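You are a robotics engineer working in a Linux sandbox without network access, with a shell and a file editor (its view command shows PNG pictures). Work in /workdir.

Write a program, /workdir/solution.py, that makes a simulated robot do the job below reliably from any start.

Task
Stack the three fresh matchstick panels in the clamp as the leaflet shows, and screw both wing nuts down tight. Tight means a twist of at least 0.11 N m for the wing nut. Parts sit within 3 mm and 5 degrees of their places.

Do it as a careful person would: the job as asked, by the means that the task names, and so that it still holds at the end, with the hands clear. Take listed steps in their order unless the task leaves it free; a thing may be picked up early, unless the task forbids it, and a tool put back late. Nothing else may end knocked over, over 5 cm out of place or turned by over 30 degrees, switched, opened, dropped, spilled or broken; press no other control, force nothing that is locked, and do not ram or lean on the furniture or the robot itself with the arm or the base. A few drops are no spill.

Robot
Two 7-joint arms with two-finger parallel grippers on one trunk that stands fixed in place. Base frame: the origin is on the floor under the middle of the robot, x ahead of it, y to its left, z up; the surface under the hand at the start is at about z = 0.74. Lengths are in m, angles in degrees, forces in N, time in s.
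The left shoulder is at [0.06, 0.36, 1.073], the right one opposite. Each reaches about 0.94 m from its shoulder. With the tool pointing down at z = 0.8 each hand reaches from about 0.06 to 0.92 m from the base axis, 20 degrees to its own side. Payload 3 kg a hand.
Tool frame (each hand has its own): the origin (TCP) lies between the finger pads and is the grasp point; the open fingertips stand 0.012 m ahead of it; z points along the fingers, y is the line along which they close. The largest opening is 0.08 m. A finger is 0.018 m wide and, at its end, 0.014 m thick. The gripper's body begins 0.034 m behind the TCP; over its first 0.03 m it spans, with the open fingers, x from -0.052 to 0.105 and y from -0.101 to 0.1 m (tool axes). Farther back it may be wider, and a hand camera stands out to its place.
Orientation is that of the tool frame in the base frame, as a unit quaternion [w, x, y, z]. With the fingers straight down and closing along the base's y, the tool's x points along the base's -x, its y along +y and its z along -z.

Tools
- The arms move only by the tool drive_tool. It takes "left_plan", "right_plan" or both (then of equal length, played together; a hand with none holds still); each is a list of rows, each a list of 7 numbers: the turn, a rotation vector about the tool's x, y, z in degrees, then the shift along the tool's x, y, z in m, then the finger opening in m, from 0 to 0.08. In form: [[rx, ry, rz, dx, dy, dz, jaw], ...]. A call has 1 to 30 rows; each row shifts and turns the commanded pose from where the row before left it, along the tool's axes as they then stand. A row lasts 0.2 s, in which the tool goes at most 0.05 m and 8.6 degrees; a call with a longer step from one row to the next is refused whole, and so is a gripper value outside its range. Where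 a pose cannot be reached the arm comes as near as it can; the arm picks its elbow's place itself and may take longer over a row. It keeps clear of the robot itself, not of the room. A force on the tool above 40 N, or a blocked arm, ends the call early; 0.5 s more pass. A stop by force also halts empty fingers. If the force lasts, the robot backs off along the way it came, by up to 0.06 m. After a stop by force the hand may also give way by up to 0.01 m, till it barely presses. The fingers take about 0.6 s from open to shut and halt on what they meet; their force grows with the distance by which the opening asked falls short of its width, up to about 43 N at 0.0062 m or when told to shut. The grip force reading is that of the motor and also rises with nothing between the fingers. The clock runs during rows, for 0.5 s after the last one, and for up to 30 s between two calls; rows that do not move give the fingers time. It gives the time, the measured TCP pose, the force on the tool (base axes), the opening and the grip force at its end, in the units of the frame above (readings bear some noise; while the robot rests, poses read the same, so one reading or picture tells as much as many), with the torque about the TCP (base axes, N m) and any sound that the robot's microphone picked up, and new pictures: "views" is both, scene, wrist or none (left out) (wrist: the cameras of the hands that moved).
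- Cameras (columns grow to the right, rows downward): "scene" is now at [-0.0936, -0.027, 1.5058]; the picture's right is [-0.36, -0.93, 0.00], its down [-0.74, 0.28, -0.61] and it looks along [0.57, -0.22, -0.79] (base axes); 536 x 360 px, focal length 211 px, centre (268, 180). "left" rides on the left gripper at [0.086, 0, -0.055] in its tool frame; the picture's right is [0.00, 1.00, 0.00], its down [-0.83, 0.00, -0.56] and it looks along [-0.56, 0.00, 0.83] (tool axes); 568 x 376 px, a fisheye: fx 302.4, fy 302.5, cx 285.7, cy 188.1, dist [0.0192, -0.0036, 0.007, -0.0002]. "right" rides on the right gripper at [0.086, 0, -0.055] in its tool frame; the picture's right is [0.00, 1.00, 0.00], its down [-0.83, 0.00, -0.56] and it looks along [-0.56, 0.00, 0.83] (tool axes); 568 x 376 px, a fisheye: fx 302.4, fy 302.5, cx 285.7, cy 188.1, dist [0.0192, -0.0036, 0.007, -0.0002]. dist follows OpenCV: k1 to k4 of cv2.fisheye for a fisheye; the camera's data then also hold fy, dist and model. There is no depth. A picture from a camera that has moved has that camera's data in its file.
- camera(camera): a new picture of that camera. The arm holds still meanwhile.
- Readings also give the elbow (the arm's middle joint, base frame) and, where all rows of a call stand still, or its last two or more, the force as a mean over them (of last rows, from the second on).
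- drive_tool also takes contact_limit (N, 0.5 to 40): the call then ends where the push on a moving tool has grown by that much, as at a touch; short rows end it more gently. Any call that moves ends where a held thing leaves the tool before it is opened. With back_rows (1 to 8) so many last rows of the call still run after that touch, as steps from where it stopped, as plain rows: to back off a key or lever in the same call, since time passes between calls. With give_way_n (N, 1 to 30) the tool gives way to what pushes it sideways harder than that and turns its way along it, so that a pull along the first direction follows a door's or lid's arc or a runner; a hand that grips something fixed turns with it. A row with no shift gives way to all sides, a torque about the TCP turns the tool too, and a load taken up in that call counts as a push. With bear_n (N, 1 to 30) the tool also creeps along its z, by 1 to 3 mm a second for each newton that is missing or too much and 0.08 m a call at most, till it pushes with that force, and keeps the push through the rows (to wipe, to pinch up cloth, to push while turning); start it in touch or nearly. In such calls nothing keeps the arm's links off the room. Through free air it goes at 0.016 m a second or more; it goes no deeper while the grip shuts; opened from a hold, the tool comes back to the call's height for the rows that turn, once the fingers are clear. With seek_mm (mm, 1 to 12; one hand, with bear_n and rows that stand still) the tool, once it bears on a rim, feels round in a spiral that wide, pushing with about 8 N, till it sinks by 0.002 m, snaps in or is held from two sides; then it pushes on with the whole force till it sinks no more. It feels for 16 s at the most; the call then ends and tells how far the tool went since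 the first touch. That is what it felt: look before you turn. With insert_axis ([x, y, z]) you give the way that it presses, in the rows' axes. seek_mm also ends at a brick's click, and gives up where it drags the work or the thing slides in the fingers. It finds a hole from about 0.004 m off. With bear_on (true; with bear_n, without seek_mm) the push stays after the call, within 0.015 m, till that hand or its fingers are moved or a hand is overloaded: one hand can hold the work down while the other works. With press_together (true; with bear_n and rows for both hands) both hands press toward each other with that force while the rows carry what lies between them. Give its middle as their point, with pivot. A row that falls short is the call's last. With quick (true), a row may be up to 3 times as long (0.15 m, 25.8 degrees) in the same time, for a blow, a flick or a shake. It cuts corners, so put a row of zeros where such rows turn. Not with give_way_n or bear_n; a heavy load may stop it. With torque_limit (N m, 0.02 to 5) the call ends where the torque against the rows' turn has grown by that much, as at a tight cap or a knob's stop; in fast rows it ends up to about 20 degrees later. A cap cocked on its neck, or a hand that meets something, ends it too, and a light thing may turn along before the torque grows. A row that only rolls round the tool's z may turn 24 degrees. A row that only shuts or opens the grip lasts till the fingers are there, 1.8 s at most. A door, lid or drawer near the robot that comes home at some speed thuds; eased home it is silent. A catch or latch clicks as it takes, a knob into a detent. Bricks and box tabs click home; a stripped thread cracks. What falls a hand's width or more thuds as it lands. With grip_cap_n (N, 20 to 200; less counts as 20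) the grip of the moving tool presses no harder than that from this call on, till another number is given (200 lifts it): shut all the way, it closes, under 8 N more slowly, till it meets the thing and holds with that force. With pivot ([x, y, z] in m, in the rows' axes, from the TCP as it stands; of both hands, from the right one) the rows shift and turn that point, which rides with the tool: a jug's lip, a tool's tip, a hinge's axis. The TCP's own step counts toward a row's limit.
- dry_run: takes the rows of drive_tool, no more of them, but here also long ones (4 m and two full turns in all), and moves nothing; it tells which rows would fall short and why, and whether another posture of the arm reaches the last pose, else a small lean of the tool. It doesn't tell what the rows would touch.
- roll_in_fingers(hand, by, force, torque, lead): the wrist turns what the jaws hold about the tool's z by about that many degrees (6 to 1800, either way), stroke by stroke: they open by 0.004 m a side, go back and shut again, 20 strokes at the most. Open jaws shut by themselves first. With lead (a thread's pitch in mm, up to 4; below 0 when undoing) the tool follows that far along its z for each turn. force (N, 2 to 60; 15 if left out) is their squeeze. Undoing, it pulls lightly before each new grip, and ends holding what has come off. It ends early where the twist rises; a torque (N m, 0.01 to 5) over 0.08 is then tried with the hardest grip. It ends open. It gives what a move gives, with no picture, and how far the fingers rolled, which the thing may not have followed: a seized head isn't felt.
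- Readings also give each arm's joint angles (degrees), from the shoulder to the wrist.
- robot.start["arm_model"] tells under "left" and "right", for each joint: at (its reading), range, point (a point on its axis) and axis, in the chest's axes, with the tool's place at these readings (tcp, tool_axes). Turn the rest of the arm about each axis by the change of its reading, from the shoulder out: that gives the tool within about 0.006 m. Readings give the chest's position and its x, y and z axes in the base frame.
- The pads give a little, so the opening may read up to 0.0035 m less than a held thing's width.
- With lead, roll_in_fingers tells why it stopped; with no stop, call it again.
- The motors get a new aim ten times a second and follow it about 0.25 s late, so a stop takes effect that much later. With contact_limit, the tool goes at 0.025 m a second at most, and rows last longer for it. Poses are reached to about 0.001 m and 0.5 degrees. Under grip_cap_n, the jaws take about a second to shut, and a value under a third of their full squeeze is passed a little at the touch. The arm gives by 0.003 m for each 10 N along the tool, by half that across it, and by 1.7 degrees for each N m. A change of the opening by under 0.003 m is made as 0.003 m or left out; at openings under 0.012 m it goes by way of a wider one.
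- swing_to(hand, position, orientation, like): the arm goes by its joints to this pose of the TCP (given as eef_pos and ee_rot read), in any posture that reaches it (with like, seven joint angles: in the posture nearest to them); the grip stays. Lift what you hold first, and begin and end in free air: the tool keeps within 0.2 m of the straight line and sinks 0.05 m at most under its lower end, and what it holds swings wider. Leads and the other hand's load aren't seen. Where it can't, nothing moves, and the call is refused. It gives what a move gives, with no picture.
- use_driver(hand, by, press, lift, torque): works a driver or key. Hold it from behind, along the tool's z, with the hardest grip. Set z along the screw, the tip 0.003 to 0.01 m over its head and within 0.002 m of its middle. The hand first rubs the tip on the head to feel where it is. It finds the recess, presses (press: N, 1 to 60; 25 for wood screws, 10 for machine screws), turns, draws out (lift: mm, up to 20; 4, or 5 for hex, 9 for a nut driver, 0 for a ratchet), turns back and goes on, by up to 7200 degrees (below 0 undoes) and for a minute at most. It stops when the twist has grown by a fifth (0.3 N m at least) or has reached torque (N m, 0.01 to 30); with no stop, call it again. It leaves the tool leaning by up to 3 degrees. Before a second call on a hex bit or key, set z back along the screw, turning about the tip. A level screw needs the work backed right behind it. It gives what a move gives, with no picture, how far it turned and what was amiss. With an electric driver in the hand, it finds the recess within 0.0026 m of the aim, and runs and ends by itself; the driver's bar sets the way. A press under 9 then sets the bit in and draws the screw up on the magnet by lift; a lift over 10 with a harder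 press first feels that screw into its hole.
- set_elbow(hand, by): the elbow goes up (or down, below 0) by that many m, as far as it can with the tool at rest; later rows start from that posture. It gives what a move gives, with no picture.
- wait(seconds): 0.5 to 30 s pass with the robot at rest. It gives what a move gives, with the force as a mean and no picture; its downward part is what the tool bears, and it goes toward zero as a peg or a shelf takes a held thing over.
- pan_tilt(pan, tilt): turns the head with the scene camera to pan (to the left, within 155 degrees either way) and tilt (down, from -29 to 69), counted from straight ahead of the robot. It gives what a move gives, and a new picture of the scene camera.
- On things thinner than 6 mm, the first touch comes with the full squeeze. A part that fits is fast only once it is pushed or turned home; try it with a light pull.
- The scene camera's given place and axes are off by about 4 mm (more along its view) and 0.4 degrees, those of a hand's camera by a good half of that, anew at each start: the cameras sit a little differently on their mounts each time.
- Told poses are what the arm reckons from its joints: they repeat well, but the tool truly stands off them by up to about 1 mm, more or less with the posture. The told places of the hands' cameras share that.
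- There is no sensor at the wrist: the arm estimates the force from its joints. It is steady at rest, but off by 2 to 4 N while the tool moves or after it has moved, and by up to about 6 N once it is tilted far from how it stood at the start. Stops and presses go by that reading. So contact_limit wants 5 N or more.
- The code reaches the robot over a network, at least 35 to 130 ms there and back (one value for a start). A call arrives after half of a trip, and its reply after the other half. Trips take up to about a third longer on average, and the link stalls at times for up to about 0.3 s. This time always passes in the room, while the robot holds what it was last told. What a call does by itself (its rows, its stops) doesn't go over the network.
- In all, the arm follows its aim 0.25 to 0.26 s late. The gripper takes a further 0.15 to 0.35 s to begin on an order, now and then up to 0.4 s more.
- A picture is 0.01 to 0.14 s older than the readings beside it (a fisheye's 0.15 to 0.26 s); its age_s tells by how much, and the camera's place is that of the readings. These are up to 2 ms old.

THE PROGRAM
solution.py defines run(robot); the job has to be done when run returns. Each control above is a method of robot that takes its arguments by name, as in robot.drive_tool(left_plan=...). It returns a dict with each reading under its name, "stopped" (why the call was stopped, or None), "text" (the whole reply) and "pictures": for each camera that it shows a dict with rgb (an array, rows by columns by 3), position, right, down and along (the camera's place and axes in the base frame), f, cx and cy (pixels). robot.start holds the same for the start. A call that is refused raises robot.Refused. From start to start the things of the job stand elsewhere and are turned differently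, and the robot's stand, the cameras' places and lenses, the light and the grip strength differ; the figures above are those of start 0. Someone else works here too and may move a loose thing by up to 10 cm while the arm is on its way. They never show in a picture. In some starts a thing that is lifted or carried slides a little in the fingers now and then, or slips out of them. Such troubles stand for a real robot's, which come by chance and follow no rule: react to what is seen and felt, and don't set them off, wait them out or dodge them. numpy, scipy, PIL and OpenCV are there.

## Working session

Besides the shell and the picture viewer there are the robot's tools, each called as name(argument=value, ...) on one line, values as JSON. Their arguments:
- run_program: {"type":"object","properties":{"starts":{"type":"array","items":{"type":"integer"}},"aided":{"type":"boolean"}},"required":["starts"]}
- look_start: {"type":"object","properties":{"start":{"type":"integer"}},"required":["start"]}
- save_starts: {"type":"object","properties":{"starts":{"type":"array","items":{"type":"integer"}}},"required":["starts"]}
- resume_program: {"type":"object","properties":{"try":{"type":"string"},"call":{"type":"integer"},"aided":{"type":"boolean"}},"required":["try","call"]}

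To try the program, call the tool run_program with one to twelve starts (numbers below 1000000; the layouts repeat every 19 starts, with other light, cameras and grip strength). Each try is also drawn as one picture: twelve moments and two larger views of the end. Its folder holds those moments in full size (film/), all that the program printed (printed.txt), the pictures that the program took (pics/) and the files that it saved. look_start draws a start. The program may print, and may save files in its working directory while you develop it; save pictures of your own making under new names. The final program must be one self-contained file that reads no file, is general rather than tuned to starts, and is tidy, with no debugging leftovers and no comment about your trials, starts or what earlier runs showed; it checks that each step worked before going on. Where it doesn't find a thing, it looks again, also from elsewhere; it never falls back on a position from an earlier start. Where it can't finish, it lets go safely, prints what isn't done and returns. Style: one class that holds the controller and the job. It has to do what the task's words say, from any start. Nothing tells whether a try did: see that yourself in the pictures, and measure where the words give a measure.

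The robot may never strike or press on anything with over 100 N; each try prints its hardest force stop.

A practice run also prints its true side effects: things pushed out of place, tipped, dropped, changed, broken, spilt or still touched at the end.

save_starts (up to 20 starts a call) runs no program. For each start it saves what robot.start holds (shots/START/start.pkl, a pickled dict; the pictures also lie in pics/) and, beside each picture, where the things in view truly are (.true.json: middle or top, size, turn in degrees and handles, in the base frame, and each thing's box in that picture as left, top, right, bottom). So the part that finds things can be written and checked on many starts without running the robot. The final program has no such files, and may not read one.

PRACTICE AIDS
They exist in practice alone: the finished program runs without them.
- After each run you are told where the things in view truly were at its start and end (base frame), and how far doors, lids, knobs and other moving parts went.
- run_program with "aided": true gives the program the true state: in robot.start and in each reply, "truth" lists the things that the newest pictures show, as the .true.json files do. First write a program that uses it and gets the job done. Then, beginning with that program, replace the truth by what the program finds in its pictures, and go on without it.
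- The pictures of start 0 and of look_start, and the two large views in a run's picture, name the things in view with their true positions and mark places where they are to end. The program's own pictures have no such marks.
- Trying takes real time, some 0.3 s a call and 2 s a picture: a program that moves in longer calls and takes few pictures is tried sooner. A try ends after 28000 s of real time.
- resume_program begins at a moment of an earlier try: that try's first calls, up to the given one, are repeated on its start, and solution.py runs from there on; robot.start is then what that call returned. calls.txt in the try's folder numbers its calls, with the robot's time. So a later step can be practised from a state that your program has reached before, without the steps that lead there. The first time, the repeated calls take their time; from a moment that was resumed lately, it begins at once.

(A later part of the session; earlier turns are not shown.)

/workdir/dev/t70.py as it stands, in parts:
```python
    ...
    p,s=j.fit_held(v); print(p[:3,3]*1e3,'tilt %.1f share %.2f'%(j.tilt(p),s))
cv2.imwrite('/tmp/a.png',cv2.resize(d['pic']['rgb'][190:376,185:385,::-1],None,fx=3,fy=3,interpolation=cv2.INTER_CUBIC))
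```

run_program(starts=[76011,76017,76014,76009,76010,76000,76001,76006,76012,76015])

```text
start 76011: the program ran to its end; ended at 1101 s after 644 calls; force stops 1, the hardest at 40 N; side effects: none; picture: runs/047_start76011/film.png
truly, at the start (base frame, m): fresh panel middle [0.564, 0.015, 0.766], turned -90.0 degrees; caul middle [0.484, -0.46, 0.767], turned -90.0 degrees; fresh panel middle [0.474, 0.015, 0.766], turned -90.0 degrees; caul middle [0.394, -0.46, 0.767], turned -90.0 degrees; fresh panel middle [0.384, 0.015, 0.766], turned -90.0 degrees; clamp beam middle [0.572, -0.439, 0.761], turned -105.0 degrees; collar middle [0.405, -0.295, 0.757], turned -7.0 degrees; collar middle [0.348, -0.254, 0.757], turned -40.0 degrees; wing nut middle [0.333, -0.134, 0.762], turned -36.0 degrees; wing nut middle [0.311, -0.417, 0.75], turned 67.0 degrees; clamp bed middle [0.489, -0.22, 0.803], turned -90.0 degrees; clamp kit board middle [0.474, -0.22, 0.751], turned -90.0 degrees; clamp kit leaflet middle [0.767, -0.203, 0.873], turned -96.0 degrees
truly, at the end (base frame, m): fresh panel middle [0.489, -0.22, 0.773], turned -90.0 degrees; caul middle [0.489, -0.22, 0.781], turned 90.0 degrees; fresh panel middle [0.489, -0.221, 0.79], turned -90.0 degrees; caul middle [0.488, -0.22, 0.799], turned -90.0 degrees; fresh panel middle [0.488, -0.221, 0.807], turned -90.0 degrees; clamp beam middle [0.488, -0.22, 0.82], turned -90.0 degrees; collar middle [0.488, -0.291, 0.835], turned 49.0 degrees; collar middle [0.488, -0.148, 0.834], turned -32.0 degrees; wing nut middle [0.489, -0.148, 0.85], turned -119.0 degrees; wing nut middle [0.489, -0.292, 0.851], turned 85.0 degrees; burnisher middle [0.389, -0.782, 0.779], turned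 -90.0 degrees; rubbing cork middle [0.319, -0.782, 0.771], turned -90.0 degrees; stain bottle middle [0.464, -0.782, 0.778], turned -90.0 degrees; wax brush middle [0.469, -0.862, 0.785], turned -90.0 degrees; oil bottle middle [0.397, -0.862, 0.775], turned -90.0 degrees; wax tin middle [0.319, -0.862, 0.76], turned -90.0 degrees
The stack is clamped, with 0.45 and 0.92 N m on the wing nuts.

start 76017: the program ran to its end; ended at 1221 s after 716 calls; force stops 0; side effects: none; picture: runs/047_start76017/film.png
truly, at the start (base frame, m): fresh panel middle [0.564, 0.015, 0.766], turned -90.0 degrees; caul middle [0.484, -0.46, 0.767], turned -90.0 degrees; fresh panel middle [0.474, 0.015, 0.766], turned -90.0 degrees; caul middle [0.394, -0.46, 0.767], turned -90.0 degrees; fresh panel middle [0.384, 0.015, 0.766], turned -90.0 degrees; clamp beam middle [0.597, -0.463, 0.761], turned -105.0 degrees; collar middle [0.568, -0.324, 0.757], turned -18.0 degrees; collar middle [0.312, -0.325, 0.745], turned 168.0 degrees; wing nut middle [0.352, -0.211, 0.762], turned 38.0 degrees; wing nut middle [0.394, -0.121, 0.762], turned 59.0 degrees; clamp bed middle [0.489, -0.22, 0.803], turned -90.0 degrees; clamp kit board middle [0.474, -0.22, 0.751], turned -90.0 degrees; clamp kit leaflet middle [0.772, -0.237, 0.873], turned -94.0 degrees
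truly, at the end (base frame, m): fresh panel middle [0.488, -0.22, 0.808], turned -90.0 degrees; caul middle [0.489, -0.22, 0.8], turned -90.0 degrees; fresh panel middle [0.489, -0.221, 0.774], turned -90.0 degrees; caul middle [0.488, -0.22, 0.782], turned -90.0 degrees; fresh panel middle [0.489, -0.22, 0.791], turned -90.0 degrees; clamp beam middle [0.489, -0.221, 0.821], turned -91.0 degrees; collar middle [0.489, -0.149, 0.836], turned -66.0 degrees; collar middle [0.489, -0.292, 0.836], turned -129.0 degrees; wing nut middle [0.489, -0.292, 0.852], turned -10.0 degrees; wing nut middle [0.49, -0.148, 0.852], turned 150.0 degrees; burnisher middle [0.389, -0.782, 0.779], turned -90.0 degrees; rubbing cork middle [0.319, -0.782, 0.771], turned -90.0 degrees; stain bottle middle [0.464, -0.782, 0.778], turned -90.0 degrees; wax brush middle [0.469, -0.862, 0.785], turned -90.0 degrees; oil bottle middle [0.397, -0.862, 0.775], turned -90.0 degrees; wax tin middle [0.319, -0.862, 0.76], turned -90.0 degrees
Setback: the beam slipped in the fingers.
Setback: the nut isn't where it was.
The stack is clamped, with 0.49 and 0.53 N m on the wing nuts.

start 76014: the program ran to its end; ended at 1058 s after 611 calls; force stops 0; side effects: none; picture: runs/047_start76014/film.png
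truly, at the start (base frame, m): fresh panel middle [0.564, 0.115, 0.766], turned -90.0 degrees; caul middle [0.484, -0.36, 0.767], turned -90.0 degrees; fresh panel middle [0.474, 0.115, 0.766], turned -90.0 degrees; caul middle [0.394, -0.36, 0.767], turned -90.0 degrees; fresh panel middle [0.384, 0.115, 0.766], turned -90.0 degrees; clamp beam middle [0.629, -0.416, 0.76], turned -8.0 degrees; collar middle [0.312, 0.157, 0.745], turned -47.0 degrees; collar middle [0.609, -0.11, 0.757], turned 137.0 degrees; wing nut middle [0.588, -0.181, 0.762], turned -2.0 degrees; wing nut middle [0.61, -0.053, 0.762], turned 130.0 degrees; clamp kit leaflet middle [0.782, -0.12, 0.873], turned -100.0 degrees; clamp bed middle [0.489, -0.12, 0.803], turned -90.0 degrees; clamp kit board middle [0.474, -0.12, 0.751], turned -90.0 degrees
truly, at the end (base frame, m): fresh panel middle [0.489, -0.12, 0.773], turned -90.0 degrees; caul middle [0.489, -0.12, 0.781], turned -90.0 degrees; fresh panel middle [0.489, -0.121, 0.79], turned -90.0 degrees; caul middle [0.489, -0.119, 0.799], turned -90.0 degrees; fresh panel middle [0.488, -0.119, 0.807], turned -90.0 degrees; clamp beam middle [0.488, -0.121, 0.82], turned 90.0 degrees; collar middle [0.488, -0.192, 0.834], turned -144.0 degrees; collar middle [0.489, -0.048, 0.835], turned -99.0 degrees; wing nut middle [0.489, -0.048, 0.851], turned 82.0 degrees; wing nut middle [0.489, -0.192, 0.85], turned -138.0 degrees; burnisher middle [0.389, -0.682, 0.779], turned -90.0 degrees; rubbing cork middle [0.319, -0.682, 0.771], turned -90.0 degrees; stain bottle middle [0.464, -0.682, 0.778], turned -90.0 degrees; wax brush middle [0.469, -0.762, 0.785], turned -90.0 degrees; oil bottle middle [0.397, -0.762, 0.775], turned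 -90.0 degrees; wax tin middle [0.319, -0.762, 0.76], turned -90.0 degrees
The stack is clamped, with 0.67 and 0.94 N m on the wing nuts.

start 76009: the program ran to its end; ended at 1088 s after 619 calls; force stops 0; side effects: none; picture: runs/047_start76009/film.png
truly, at the start (base frame, m): fresh panel middle [0.564, 0.065, 0.766], turned -90.0 degrees; caul middle [0.484, -0.41, 0.767], turned -90.0 degrees; fresh panel middle [0.474, 0.065, 0.766], turned -90.0 degrees; caul middle [0.394, -0.41, 0.767], turned -90.0 degrees; fresh panel middle [0.384, 0.065, 0.766], turned -90.0 degrees; clamp beam middle [0.582, -0.11, 0.761], turned 93.0 degrees; collar middle [0.341, -0.283, 0.757], turned 25.0 degrees; collar middle [0.428, -0.026, 0.757], turned -84.0 degrees; wing nut middle [0.305, -0.169, 0.748], turned 70.0 degrees; wing nut middle [0.554, -0.315, 0.762], turned -85.0 degrees; clamp bed middle [0.489, -0.17, 0.803], turned -90.0 degrees; clamp kit board middle [0.474, -0.17, 0.751], turned -90.0 degrees; clamp kit leaflet middle [0.776, -0.095, 0.873], turned -101.0 degrees
truly, at the end (base frame, m): fresh panel middle [0.489, -0.171, 0.79], turned -91.0 degrees; caul middle [0.489, -0.171, 0.781], turned -90.0 degrees; fresh panel middle [0.489, -0.172, 0.807], turned -91.0 degrees; caul middle [0.489, -0.171, 0.799], turned -90.0 degrees; fresh panel middle [0.489, -0.171, 0.773], turned -91.0 degrees; clamp beam middle [0.489, -0.17, 0.82], turned 90.0 degrees; collar middle [0.489, -0.098, 0.834], turned 44.0 degrees; collar middle [0.488, -0.242, 0.835], turned -83.0 degrees; wing nut middle [0.49, -0.098, 0.85], turned -111.0 degrees; wing nut middle [0.489, -0.242, 0.851], turned -80.0 degrees; burnisher middle [0.389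, -0.732, 0.779], turned -90.0 degrees; rubbing cork middle [0.319, -0.732, 0.771], turned -90.0 degrees; stain bottle middle [0.464, -0.732, 0.778], turned -90.0 degrees; wax brush middle [0.469, -0.812, 0.785], turned -90.0 degrees; oil bottle middle [0.397, -0.812, 0.775], turned -90.0 degrees; wax tin middle [0.319, -0.812, 0.76], turned -90.0 degrees
The stack is clamped, with 0.78 and 0.65 N m on the wing nuts.

start 76010: the program ran to its end; ended at 1080 s after 634 calls; force stops 0; side effects: none; picture: runs/047_start76010/film.png
truly, at the start (base frame, m): fresh panel middle [0.564, 0.115, 0.766], turned -90.0 degrees; caul middle [0.484, -0.36, 0.767], turned -90.0 degrees; fresh panel middle [0.474, 0.115, 0.766], turned -90.0 degrees; caul middle [0.394, -0.36, 0.767], turned -90.0 degrees; fresh panel middle [0.384, 0.115, 0.766], turned -90.0 degrees; clamp beam middle [0.574, -0.36, 0.761], turned -90.0 degrees; collar middle [0.584, -0.053, 0.757], turned 64.0 degrees; collar middle [0.328, -0.053, 0.757], turned 142.0 degrees; wing nut middle [0.594, -0.239, 0.762], turned 41.0 degrees; wing nut middle [0.294, -0.209, 0.748], turned 84.0 degrees; clamp bed middle [0.489, -0.12, 0.803], turned -90.0 degrees; clamp kit board middle [0.474, -0.12, 0.751], turned -90.0 degrees; clamp kit leaflet middle [0.788, -0.1, 0.873], turned -96.0 degrees
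truly, at the end (base frame, m): fresh panel middle [0.489, -0.121, 0.773], turned -91.0 degrees; caul middle [0.488, -0.121, 0.782], turned -90.0 degrees; fresh panel middle [0.488, -0.121, 0.808], turned -90.0 degrees; caul middle [0.489, -0.12, 0.799], turned -90.0 degrees; fresh panel middle [0.489, -0.12, 0.79], turned -90.0 degrees; clamp beam middle [0.489, -0.121, 0.82], turned -90.0 degrees; collar middle [0.488, -0.192, 0.835], turned -38.0 degrees; collar middle [0.489, -0.049, 0.835], turned 130.0 degrees; wing nut middle [0.489, -0.192, 0.851], turned 178.0 degrees; wing nut middle [0.489, -0.048, 0.851], turned -9.0 degrees; burnisher middle [0.389, -0.682, 0.779], turned -90.0 degrees; rubbing cork middle [0.319, -0.682, 0.771], turned -90.0 degrees; stain bottle middle [0.464, -0.682, 0.778], turned -90.0 degrees; wax brush middle [0.469, -0.762, 0.785], turned -90.0 degrees; oil bottle middle [0.397, -0.762, 0.775], turned -90.0 degrees; wax tin middle [0.319, -0.762, 0.76], turned -90.0 degrees
The stack is clamped, with 1.16 and 0.72 N m on the wing nuts.

start 76000: the program ran to its end; ended at 1577 s after 819 calls; force stops 0; side effects: none; picture: runs/047_start76000/film.png
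truly, at the start (base frame, m): fresh panel middle [0.614, 0.065, 0.766], turned -90.0 degrees; caul middle [0.534, -0.41, 0.767], turned -90.0 degrees; fresh panel middle [0.524, 0.065, 0.766], turned -90.0 degrees; caul middle [0.444, -0.41, 0.767], turned -90.0 degrees; fresh panel middle [0.434, 0.065, 0.766], turned -90.0 degrees; clamp beam middle [0.609, -0.5, 0.761], turned -89.0 degrees; collar middle [0.636, -0.229, 0.757], turned 120.0 degrees; collar middle [0.706, -0.312, 0.745], turned 169.0 degrees; wing nut middle [0.345, -0.172, 0.748], turned 90.0 degrees; wing nut middle [0.378, -0.234, 0.762], turned 47.0 degrees; clamp bed middle [0.539, -0.17, 0.803], turned -90.0 degrees; clamp kit board middle [0.524, -0.17, 0.751], turned -90.0 degrees; clamp kit leaflet middle [0.834, -0.187, 0.873], turned -84.0 degrees
truly, at the end (base frame, m): fresh panel middle [0.538, -0.17, 0.79], turned -90.0 degrees; caul middle [0.539, -0.171, 0.781], turned 90.0 degrees; fresh panel middle [0.54, -0.17, 0.773], turned -90.0 degrees; caul middle [0.539, -0.17, 0.799], turned -90.0 degrees; fresh panel middle [0.539, -0.169, 0.807], turned -91.0 degrees; clamp beam middle [0.539, -0.17, 0.82], turned -90.0 degrees; collar middle [0.539, -0.098, 0.835], turned 52.0 degrees; collar middle [0.539, -0.243, 0.835], turned -143.0 degrees; wing nut middle [0.54, -0.098, 0.851], turned -100.0 degrees; wing nut middle [0.539, -0.242, 0.851], turned 92.0 degrees; rubbing cork middle [0.369, -0.732, 0.771], turned -90.0 degrees; burnisher middle [0.439, -0.732, 0.779], turned -90.0 degrees; stain bottle middle [0.514, -0.732, 0.778], turned -90.0 degrees; oil bottle middle [0.447, -0.812, 0.775], turned -90.0 degrees; wax tin middle [0.369, -0.812, 0.76], turned -90.0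 degrees; wax brush middle [0.519, -0.812, 0.785], turned -90.0 degrees
Setback: the fingers missed the nut.
Setback: there was no room to grip the nut.
Setback: there was no room to grip the nut.
Setback: the caul slipped in the fingers.
The stack is clamped, with 1.05 and 1.08 N m on the wing nuts.

start 76001: the program ran to its end; ended at 1245 s after 697 calls; force stops 0; side effects: none; picture: runs/047_start76001/film.png
truly, at the start (base frame, m): fresh panel middle [0.664, 0.115, 0.766], turned -90.0 degrees; caul middle [0.584, -0.36, 0.767], turned -90.0 degrees; fresh panel middle [0.574, 0.115, 0.766], turned -90.0 degrees; caul middle [0.494, -0.36, 0.767], turned -90.0 degrees; fresh panel middle [0.484, 0.115, 0.766], turned -90.0 degrees; clamp beam middle [0.725, -0.446, 0.761], turned -135.0 degrees; collar middle [0.509, -0.114, 0.757], turned 173.0 degrees; collar middle [0.717, -0.086, 0.757], turned -157.0 degrees; wing nut middle [0.394, -0.143, 0.748], turned -71.0 degrees; wing nut middle [0.675, -0.189, 0.762], turned 127.0 degrees; clamp bed middle [0.589, -0.12, 0.803], turned -90.0 degrees; clamp kit board middle [0.574, -0.12, 0.751], turned -90.0 degrees; clamp kit leaflet middle [0.88, -0.108, 0.873], turned -86.0 degrees
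truly, at the end (base frame, m): fresh panel middle [0.589, -0.12, 0.808], turned -91.0 degrees; caul middle [0.59, -0.12, 0.8], turned -91.0 degrees; fresh panel middle [0.589, -0.121, 0.774], turned -91.0 degrees; caul middle [0.589, -0.121, 0.782], turned -91.0 degrees; fresh panel middle [0.59, -0.12, 0.791], turned -91.0 degrees; clamp beam middle [0.588, -0.121, 0.821], turned 90.0 degrees; collar middle [0.589, -0.049, 0.836], turned -114.0 degrees; collar middle [0.588, -0.192, 0.836], turned -139.0 degrees; wing nut middle [0.589, -0.192, 0.852], turned -159.0 degrees; wing nut middle [0.589, -0.048, 0.852], turned -31.0 degrees; rubbing cork middle [0.419, -0.682, 0.771], turned -90.0 degrees; burnisher middle [0.489, -0.682, 0.779], turned -90.0 degrees; wax tin middle [0.419, -0.762, 0.76], turned -90.0 degrees; stain bottle middle [0.564, -0.682, 0.778], turned -90.0 degrees; oil bottle middle [0.497, -0.762, 0.775], turned -90.0 degrees; wax brush middle [0.569, -0.762, 0.785], turned -90.0 degrees
Setback: the fingers missed the nut.
The stack is clamped, with 0.45 and 0.48 N m on the wing nuts.

start 76006: the program ran to its end; ended at 1476 s after 831 calls; force stops 0; side effects: none; picture: runs/047_start76006/film.png
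truly, at the start (base frame, m): fresh panel middle [0.664, 0.165, 0.766], turned -90.0 degrees; caul middle [0.584, -0.31, 0.767], turned -90.0 degrees; fresh panel middle [0.574, 0.165, 0.766], turned -90.0 degrees; caul middle [0.494, -0.31, 0.767], turned -90.0 degrees; fresh panel middle [0.484, 0.165, 0.766], turned -90.0 degrees; clamp beam middle [0.739, -0.323, 0.759], turned 179.0 degrees; collar middle [0.512, -0.136, 0.757], turned 102.0 degrees; collar middle [0.75, -0.187, 0.745], turned 34.0 degrees; wing nut middle [0.398, -0.029, 0.748], turned -84.0 degrees; wing nut middle [0.68, -0.072, 0.762], turned -116.0 degrees; clamp bed middle [0.589, -0.07, 0.803], turned -90.0 degrees; clamp kit board middle [0.574, -0.07, 0.751], turned -90.0 degrees
truly, at the end (base frame, m): fresh panel middle [0.588, -0.072, 0.808], turned -90.0 degrees; caul middle [0.589, -0.071, 0.782], turned -90.0 degrees; fresh panel middle [0.588, -0.07, 0.773], turned -91.0 degrees; caul middle [0.588, -0.069, 0.799], turned -90.0 degrees; fresh panel middle [0.588, -0.071, 0.79], turned -91.0 degrees; clamp beam middle [0.588, -0.07, 0.82], turned -90.0 degrees; collar middle [0.588, -0.142, 0.835], turned -180.0 degrees; collar middle [0.589, 0.002, 0.835], turned 82.0 degrees; wing nut middle [0.589, -0.142, 0.851], turned -47.0 degrees; wing nut middle [0.589, 0.002, 0.851], turned 145.0 degrees; rubbing cork middle [0.419, -0.632, 0.771], turned -90.0 degrees; burnisher middle [0.489, -0.632, 0.779], turned -90.0 degrees; wax tin middle [0.419, -0.712, 0.76], turned -90.0 degrees; oil bottle middle [0.497, -0.712, 0.775], turned -90.0 degrees; stain bottle middle [0.564, -0.632, 0.778], turned -90.0 degrees; wax brush middle [0.569, -0.712, 0.785], turned -90.0 degrees
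Setback: the nut slipped in the fingers.
Setback: the caul slipped in the fingers.
The stack is clamped, with 0.87 and 0.66 N m on the wing nuts.

start 76012: the program ran to its end; ended at 1285 s after 728 calls; force stops 0; side effects: none; picture: runs/047_start76012/film.png
truly, at the start (base frame, m): fresh panel middle [0.614, 0.065, 0.766], turned -90.0 degrees; caul middle [0.534, -0.41, 0.767], turned -90.0 degrees; fresh panel middle [0.524, 0.065, 0.766], turned -90.0 degrees; caul middle [0.444, -0.41, 0.767], turned -90.0 degrees; fresh panel middle [0.434, 0.065, 0.766], turned -90.0 degrees; clamp beam middle [0.605, -0.466, 0.761], turned 93.0 degrees; collar middle [0.654, -0.178, 0.757], turned -99.0 degrees; collar middle [0.355, -0.344, 0.745], turned 3.0 degrees; wing nut middle [0.359, -0.104, 0.753], turned -151.0 degrees; wing nut middle [0.38, -0.281, 0.762], turned -174.0 degrees; clamp bed middle [0.539, -0.17, 0.803], turned -90.0 degrees; clamp kit board middle [0.524, -0.17, 0.751], turned -90.0 degrees; clamp kit leaflet middle [0.827, -0.185, 0.873], turned -83.0 degrees
truly, at the end (base frame, m): fresh panel middle [0.539, -0.17, 0.773], turned -90.0 degrees; caul middle [0.539, -0.17, 0.782], turned -90.0 degrees; fresh panel middle [0.538, -0.171, 0.808], turned -90.0 degrees; caul middle [0.539, -0.17, 0.799], turned -90.0 degrees; fresh panel middle [0.539, -0.171, 0.79], turned -90.0 degrees; clamp beam middle [0.539, -0.17, 0.82], turned 90.0 degrees; collar middle [0.539, -0.242, 0.835], turned -120.0 degrees; collar middle [0.539, -0.098, 0.835], turned 78.0 degrees; wing nut middle [0.539, -0.098, 0.851], turned -17.0 degrees; wing nut middle [0.539, -0.242, 0.851], turned -31.0 degrees; rubbing cork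 middle [0.369, -0.732, 0.771], turned -90.0 degrees; burnisher middle [0.439, -0.732, 0.779], turned -90.0 degrees; stain bottle middle [0.514, -0.732, 0.778], turned -90.0 degrees; oil bottle middle [0.447, -0.812, 0.775], turned -90.0 degrees; wax tin middle [0.369, -0.812, 0.76], turned -90.0 degrees; wax brush middle [0.519, -0.812, 0.785], turned -90.0 degrees
Setback: the caul slipped in the fingers.
Setback: the beam slipped in the fingers.
The stack is clamped, with 0.52 and 1.00 N m on the wing nuts.

start 76015: the program ran to its end; ended at 1177 s after 664 calls; force stops 0; side effects: none; picture: runs/047_start76015/film.png
truly, at the start (base frame, m): fresh panel middle [0.664, 0.115, 0.766], turned -90.0 degrees; caul middle [0.584, -0.36, 0.767], turned -90.0 degrees; fresh panel middle [0.574, 0.115, 0.766], turned -90.0 degrees; caul middle [0.494, -0.36, 0.767], turned -90.0 degrees; fresh panel middle [0.484, 0.115, 0.766], turned -90.0 degrees; clamp beam middle [0.708, -0.446, 0.761], turned -60.0 degrees; collar middle [0.402, -0.181, 0.745], turned -23.0 degrees; collar middle [0.476, -0.205, 0.757], turned 101.0 degrees; wing nut middle [0.431, -0.314, 0.762], turned -32.0 degrees; wing nut middle [0.672, -0.03, 0.762], turned -105.0 degrees; clamp bed middle [0.589, -0.12, 0.803], turned -90.0 degrees; clamp kit leaflet middle [0.861, -0.088, 0.873], turned -86.0 degrees; clamp kit board middle [0.574, -0.12, 0.751], turned -90.0 degrees
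truly, at the end (base frame, m): fresh panel middle [0.589, -0.121, 0.79], turned -90.0 degrees; caul middle [0.589, -0.12, 0.781], turned -90.0 degrees; fresh panel middle [0.589, -0.12, 0.773], turned -90.0 degrees; caul middle [0.589, -0.121, 0.799], turned -90.0 degrees; fresh panel middle [0.589, -0.12, 0.807], turned -90.0 degrees; clamp beam middle [0.588, -0.12, 0.82], turned -90.0 degrees; collar middle [0.589, -0.192, 0.834], turned 40.0 degrees; collar middle [0.589, -0.049, 0.835], turned 118.0 degrees; wing nut middle [0.589, -0.048, 0.851], turned 91.0 degrees; wing nut middle [0.589, -0.192, 0.85], turned -89.0 degrees; rubbing cork middle [0.419, -0.682, 0.771], turned -90.0 degrees; burnisher middle [0.489, -0.682, 0.779], turned -90.0 degrees; wax tin middle [0.419, -0.762, 0.76], turned -90.0 degrees; stain bottle middle [0.564, -0.682, 0.778], turned -90.0 degrees; oil bottle middle [0.497, -0.762, 0.775], turned -90.0 degrees; wax brush middle [0.569, -0.762, 0.785], turned -90.0 degrees
The stack is clamped, with 0.76 and 0.94 N m on the wing nuts.
```

```bash
cd /workdir && grep -i -n -E "stop|force" runs/047_start76011/calls.txt | head -5; python3 - <<'EOF'
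import cv2, numpy as np, glob, os
ims=[]
for d in sorted(glob.glob('runs/047_*')):
    f=sorted(glob.glob(d+'/film/*.png'))[-1]; i=cv2.imread(f); h,w=i.shape[:2]
    fs=sorted([x for x in glob.glob(d+'/pics/*.png')],key=lambda x:int(os.path.basename(x).split('_')[0]))
    k=cv2.imread(fs[-1])
    a=cv2.resize(i,(300,200),interpolation=cv2.INTER_AREA); b=cv2.resize(k[20:260,104:464],(300,200),interpolation=cv2.INTER_AREA)
    cv2.putText(a,d[-5:],(3,15),0,0.5,(0,255,255),2); ims.append(np.vstack([a,b]))
cv2.imwrite('/tmp/a.png',np.vstack([np.hstack(ims[:5]),np.hstack(ims[5:])]))
EOF
```

```text
(no output)
```

View /tmp/a.png

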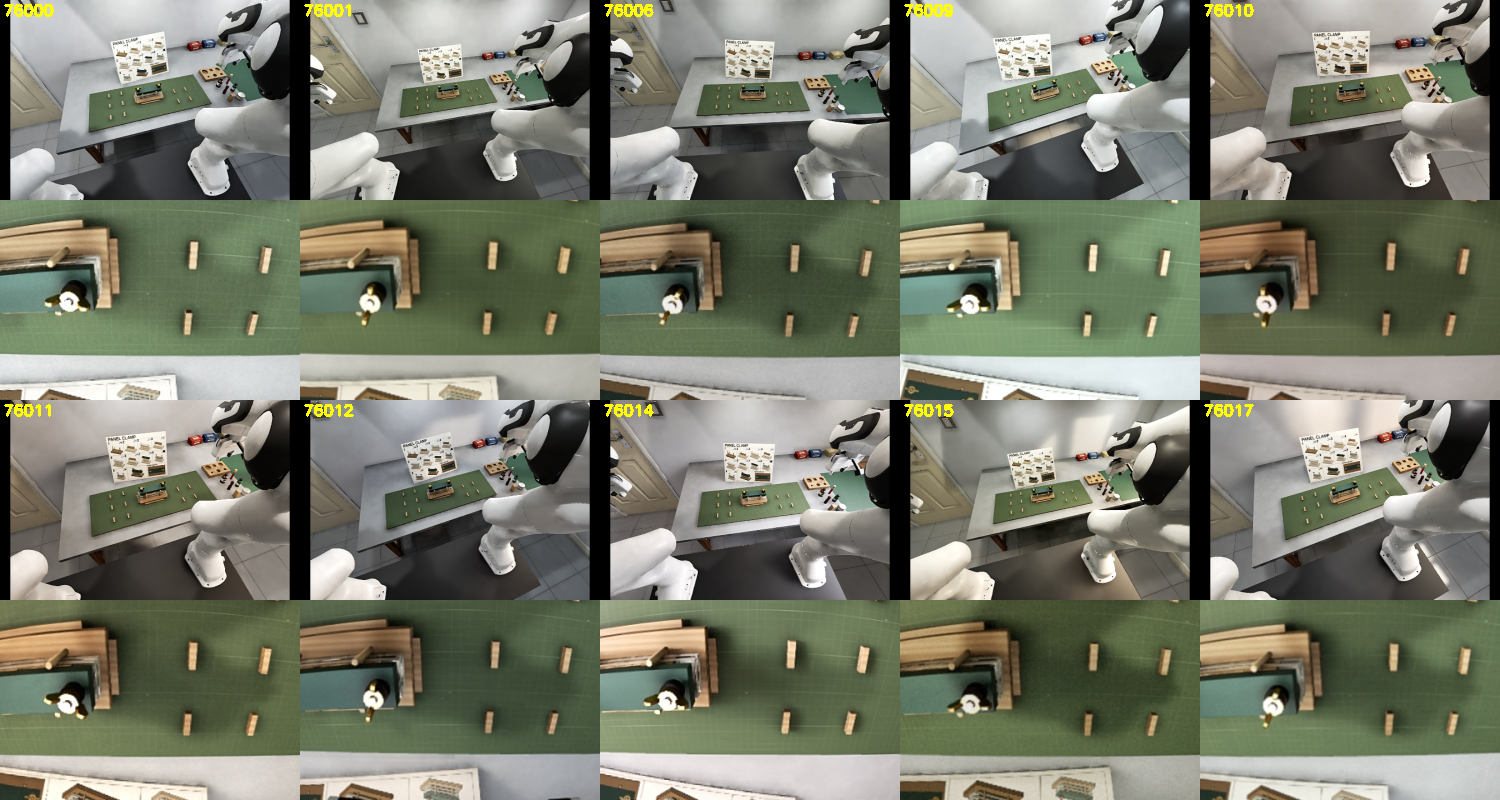

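```bash
cd /workdir && md5sum solution.py final_047.py.txt && python -c "import ast,sys; t=ast.parse(open('solution.py').read()); print([ (type(n).__name__, getattr(n,'name',None)) for n in t.body if isinstance(n,(ast.ClassDef,ast.FunctionDef))])" && grep -nE "open\(|pickle|truth|imwrite|imread|np\.load|np\.save|\.json" solution.py; wc -l solution.py; sed -n 1,30p solution.py
```

```text
8bc5ef41da894759c55ea50a787ec9cb  solution.py
8bc5ef41da894759c55ea50a787ec9cb  final_047.py.txt
[('ClassDef', 'ClampJob'), ('FunctionDef', 'run')]
1600 solution.py
"""Stack three matchstick panels in the clamp and screw both wing nuts down.

The leaflet's order is panel, caul, panel, caul, panel, beam, two collars, two wing nuts.
Things are found by colour and shape in the pictures of the hand cameras, and measured by
fitting their edges. Grips and ways are planned on a height map of all that was found.
Poses are 4 x 4 matrices, lengths are in m and angles in degrees. A step that fails raises
InterruptedError and is tried again; RuntimeError ends the job.
"""
import itertools
from types import SimpleNamespace

import cv2
import numpy as np
from scipy.spatial import ConvexHull
from scipy.spatial.transform import Rotation

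# The robot. With DOWN, the fingers point down and the hand camera is on the robot's side of them.
SIDE = {"left": 1, "right": -1}
OTHER = {"left": "right", "right": "left"}
SHOULDER = {"left": np.array([0.06, 0.36, 1.073]), "right": np.array([0.06, -0.36, 1.073])}
PARK = {"left": (0.38, 0.58, 1.06), "right": (0.38, -0.58, 1.06)}
PARK_JOINTS = [-35, -30, 0, 149, 0, 60, -45]
DOWN = np.diag([-1.0, 1.0, -1.0, 1.0])
TIP = 0.012
EMPTY = 0.003
TWIST_RANGE = 134

# How far the wrist is from the shoulder with the elbow nearly folded, and with the arm stretched at ease.
FOLDED, STRETCHED = 0.185, 0.705
```

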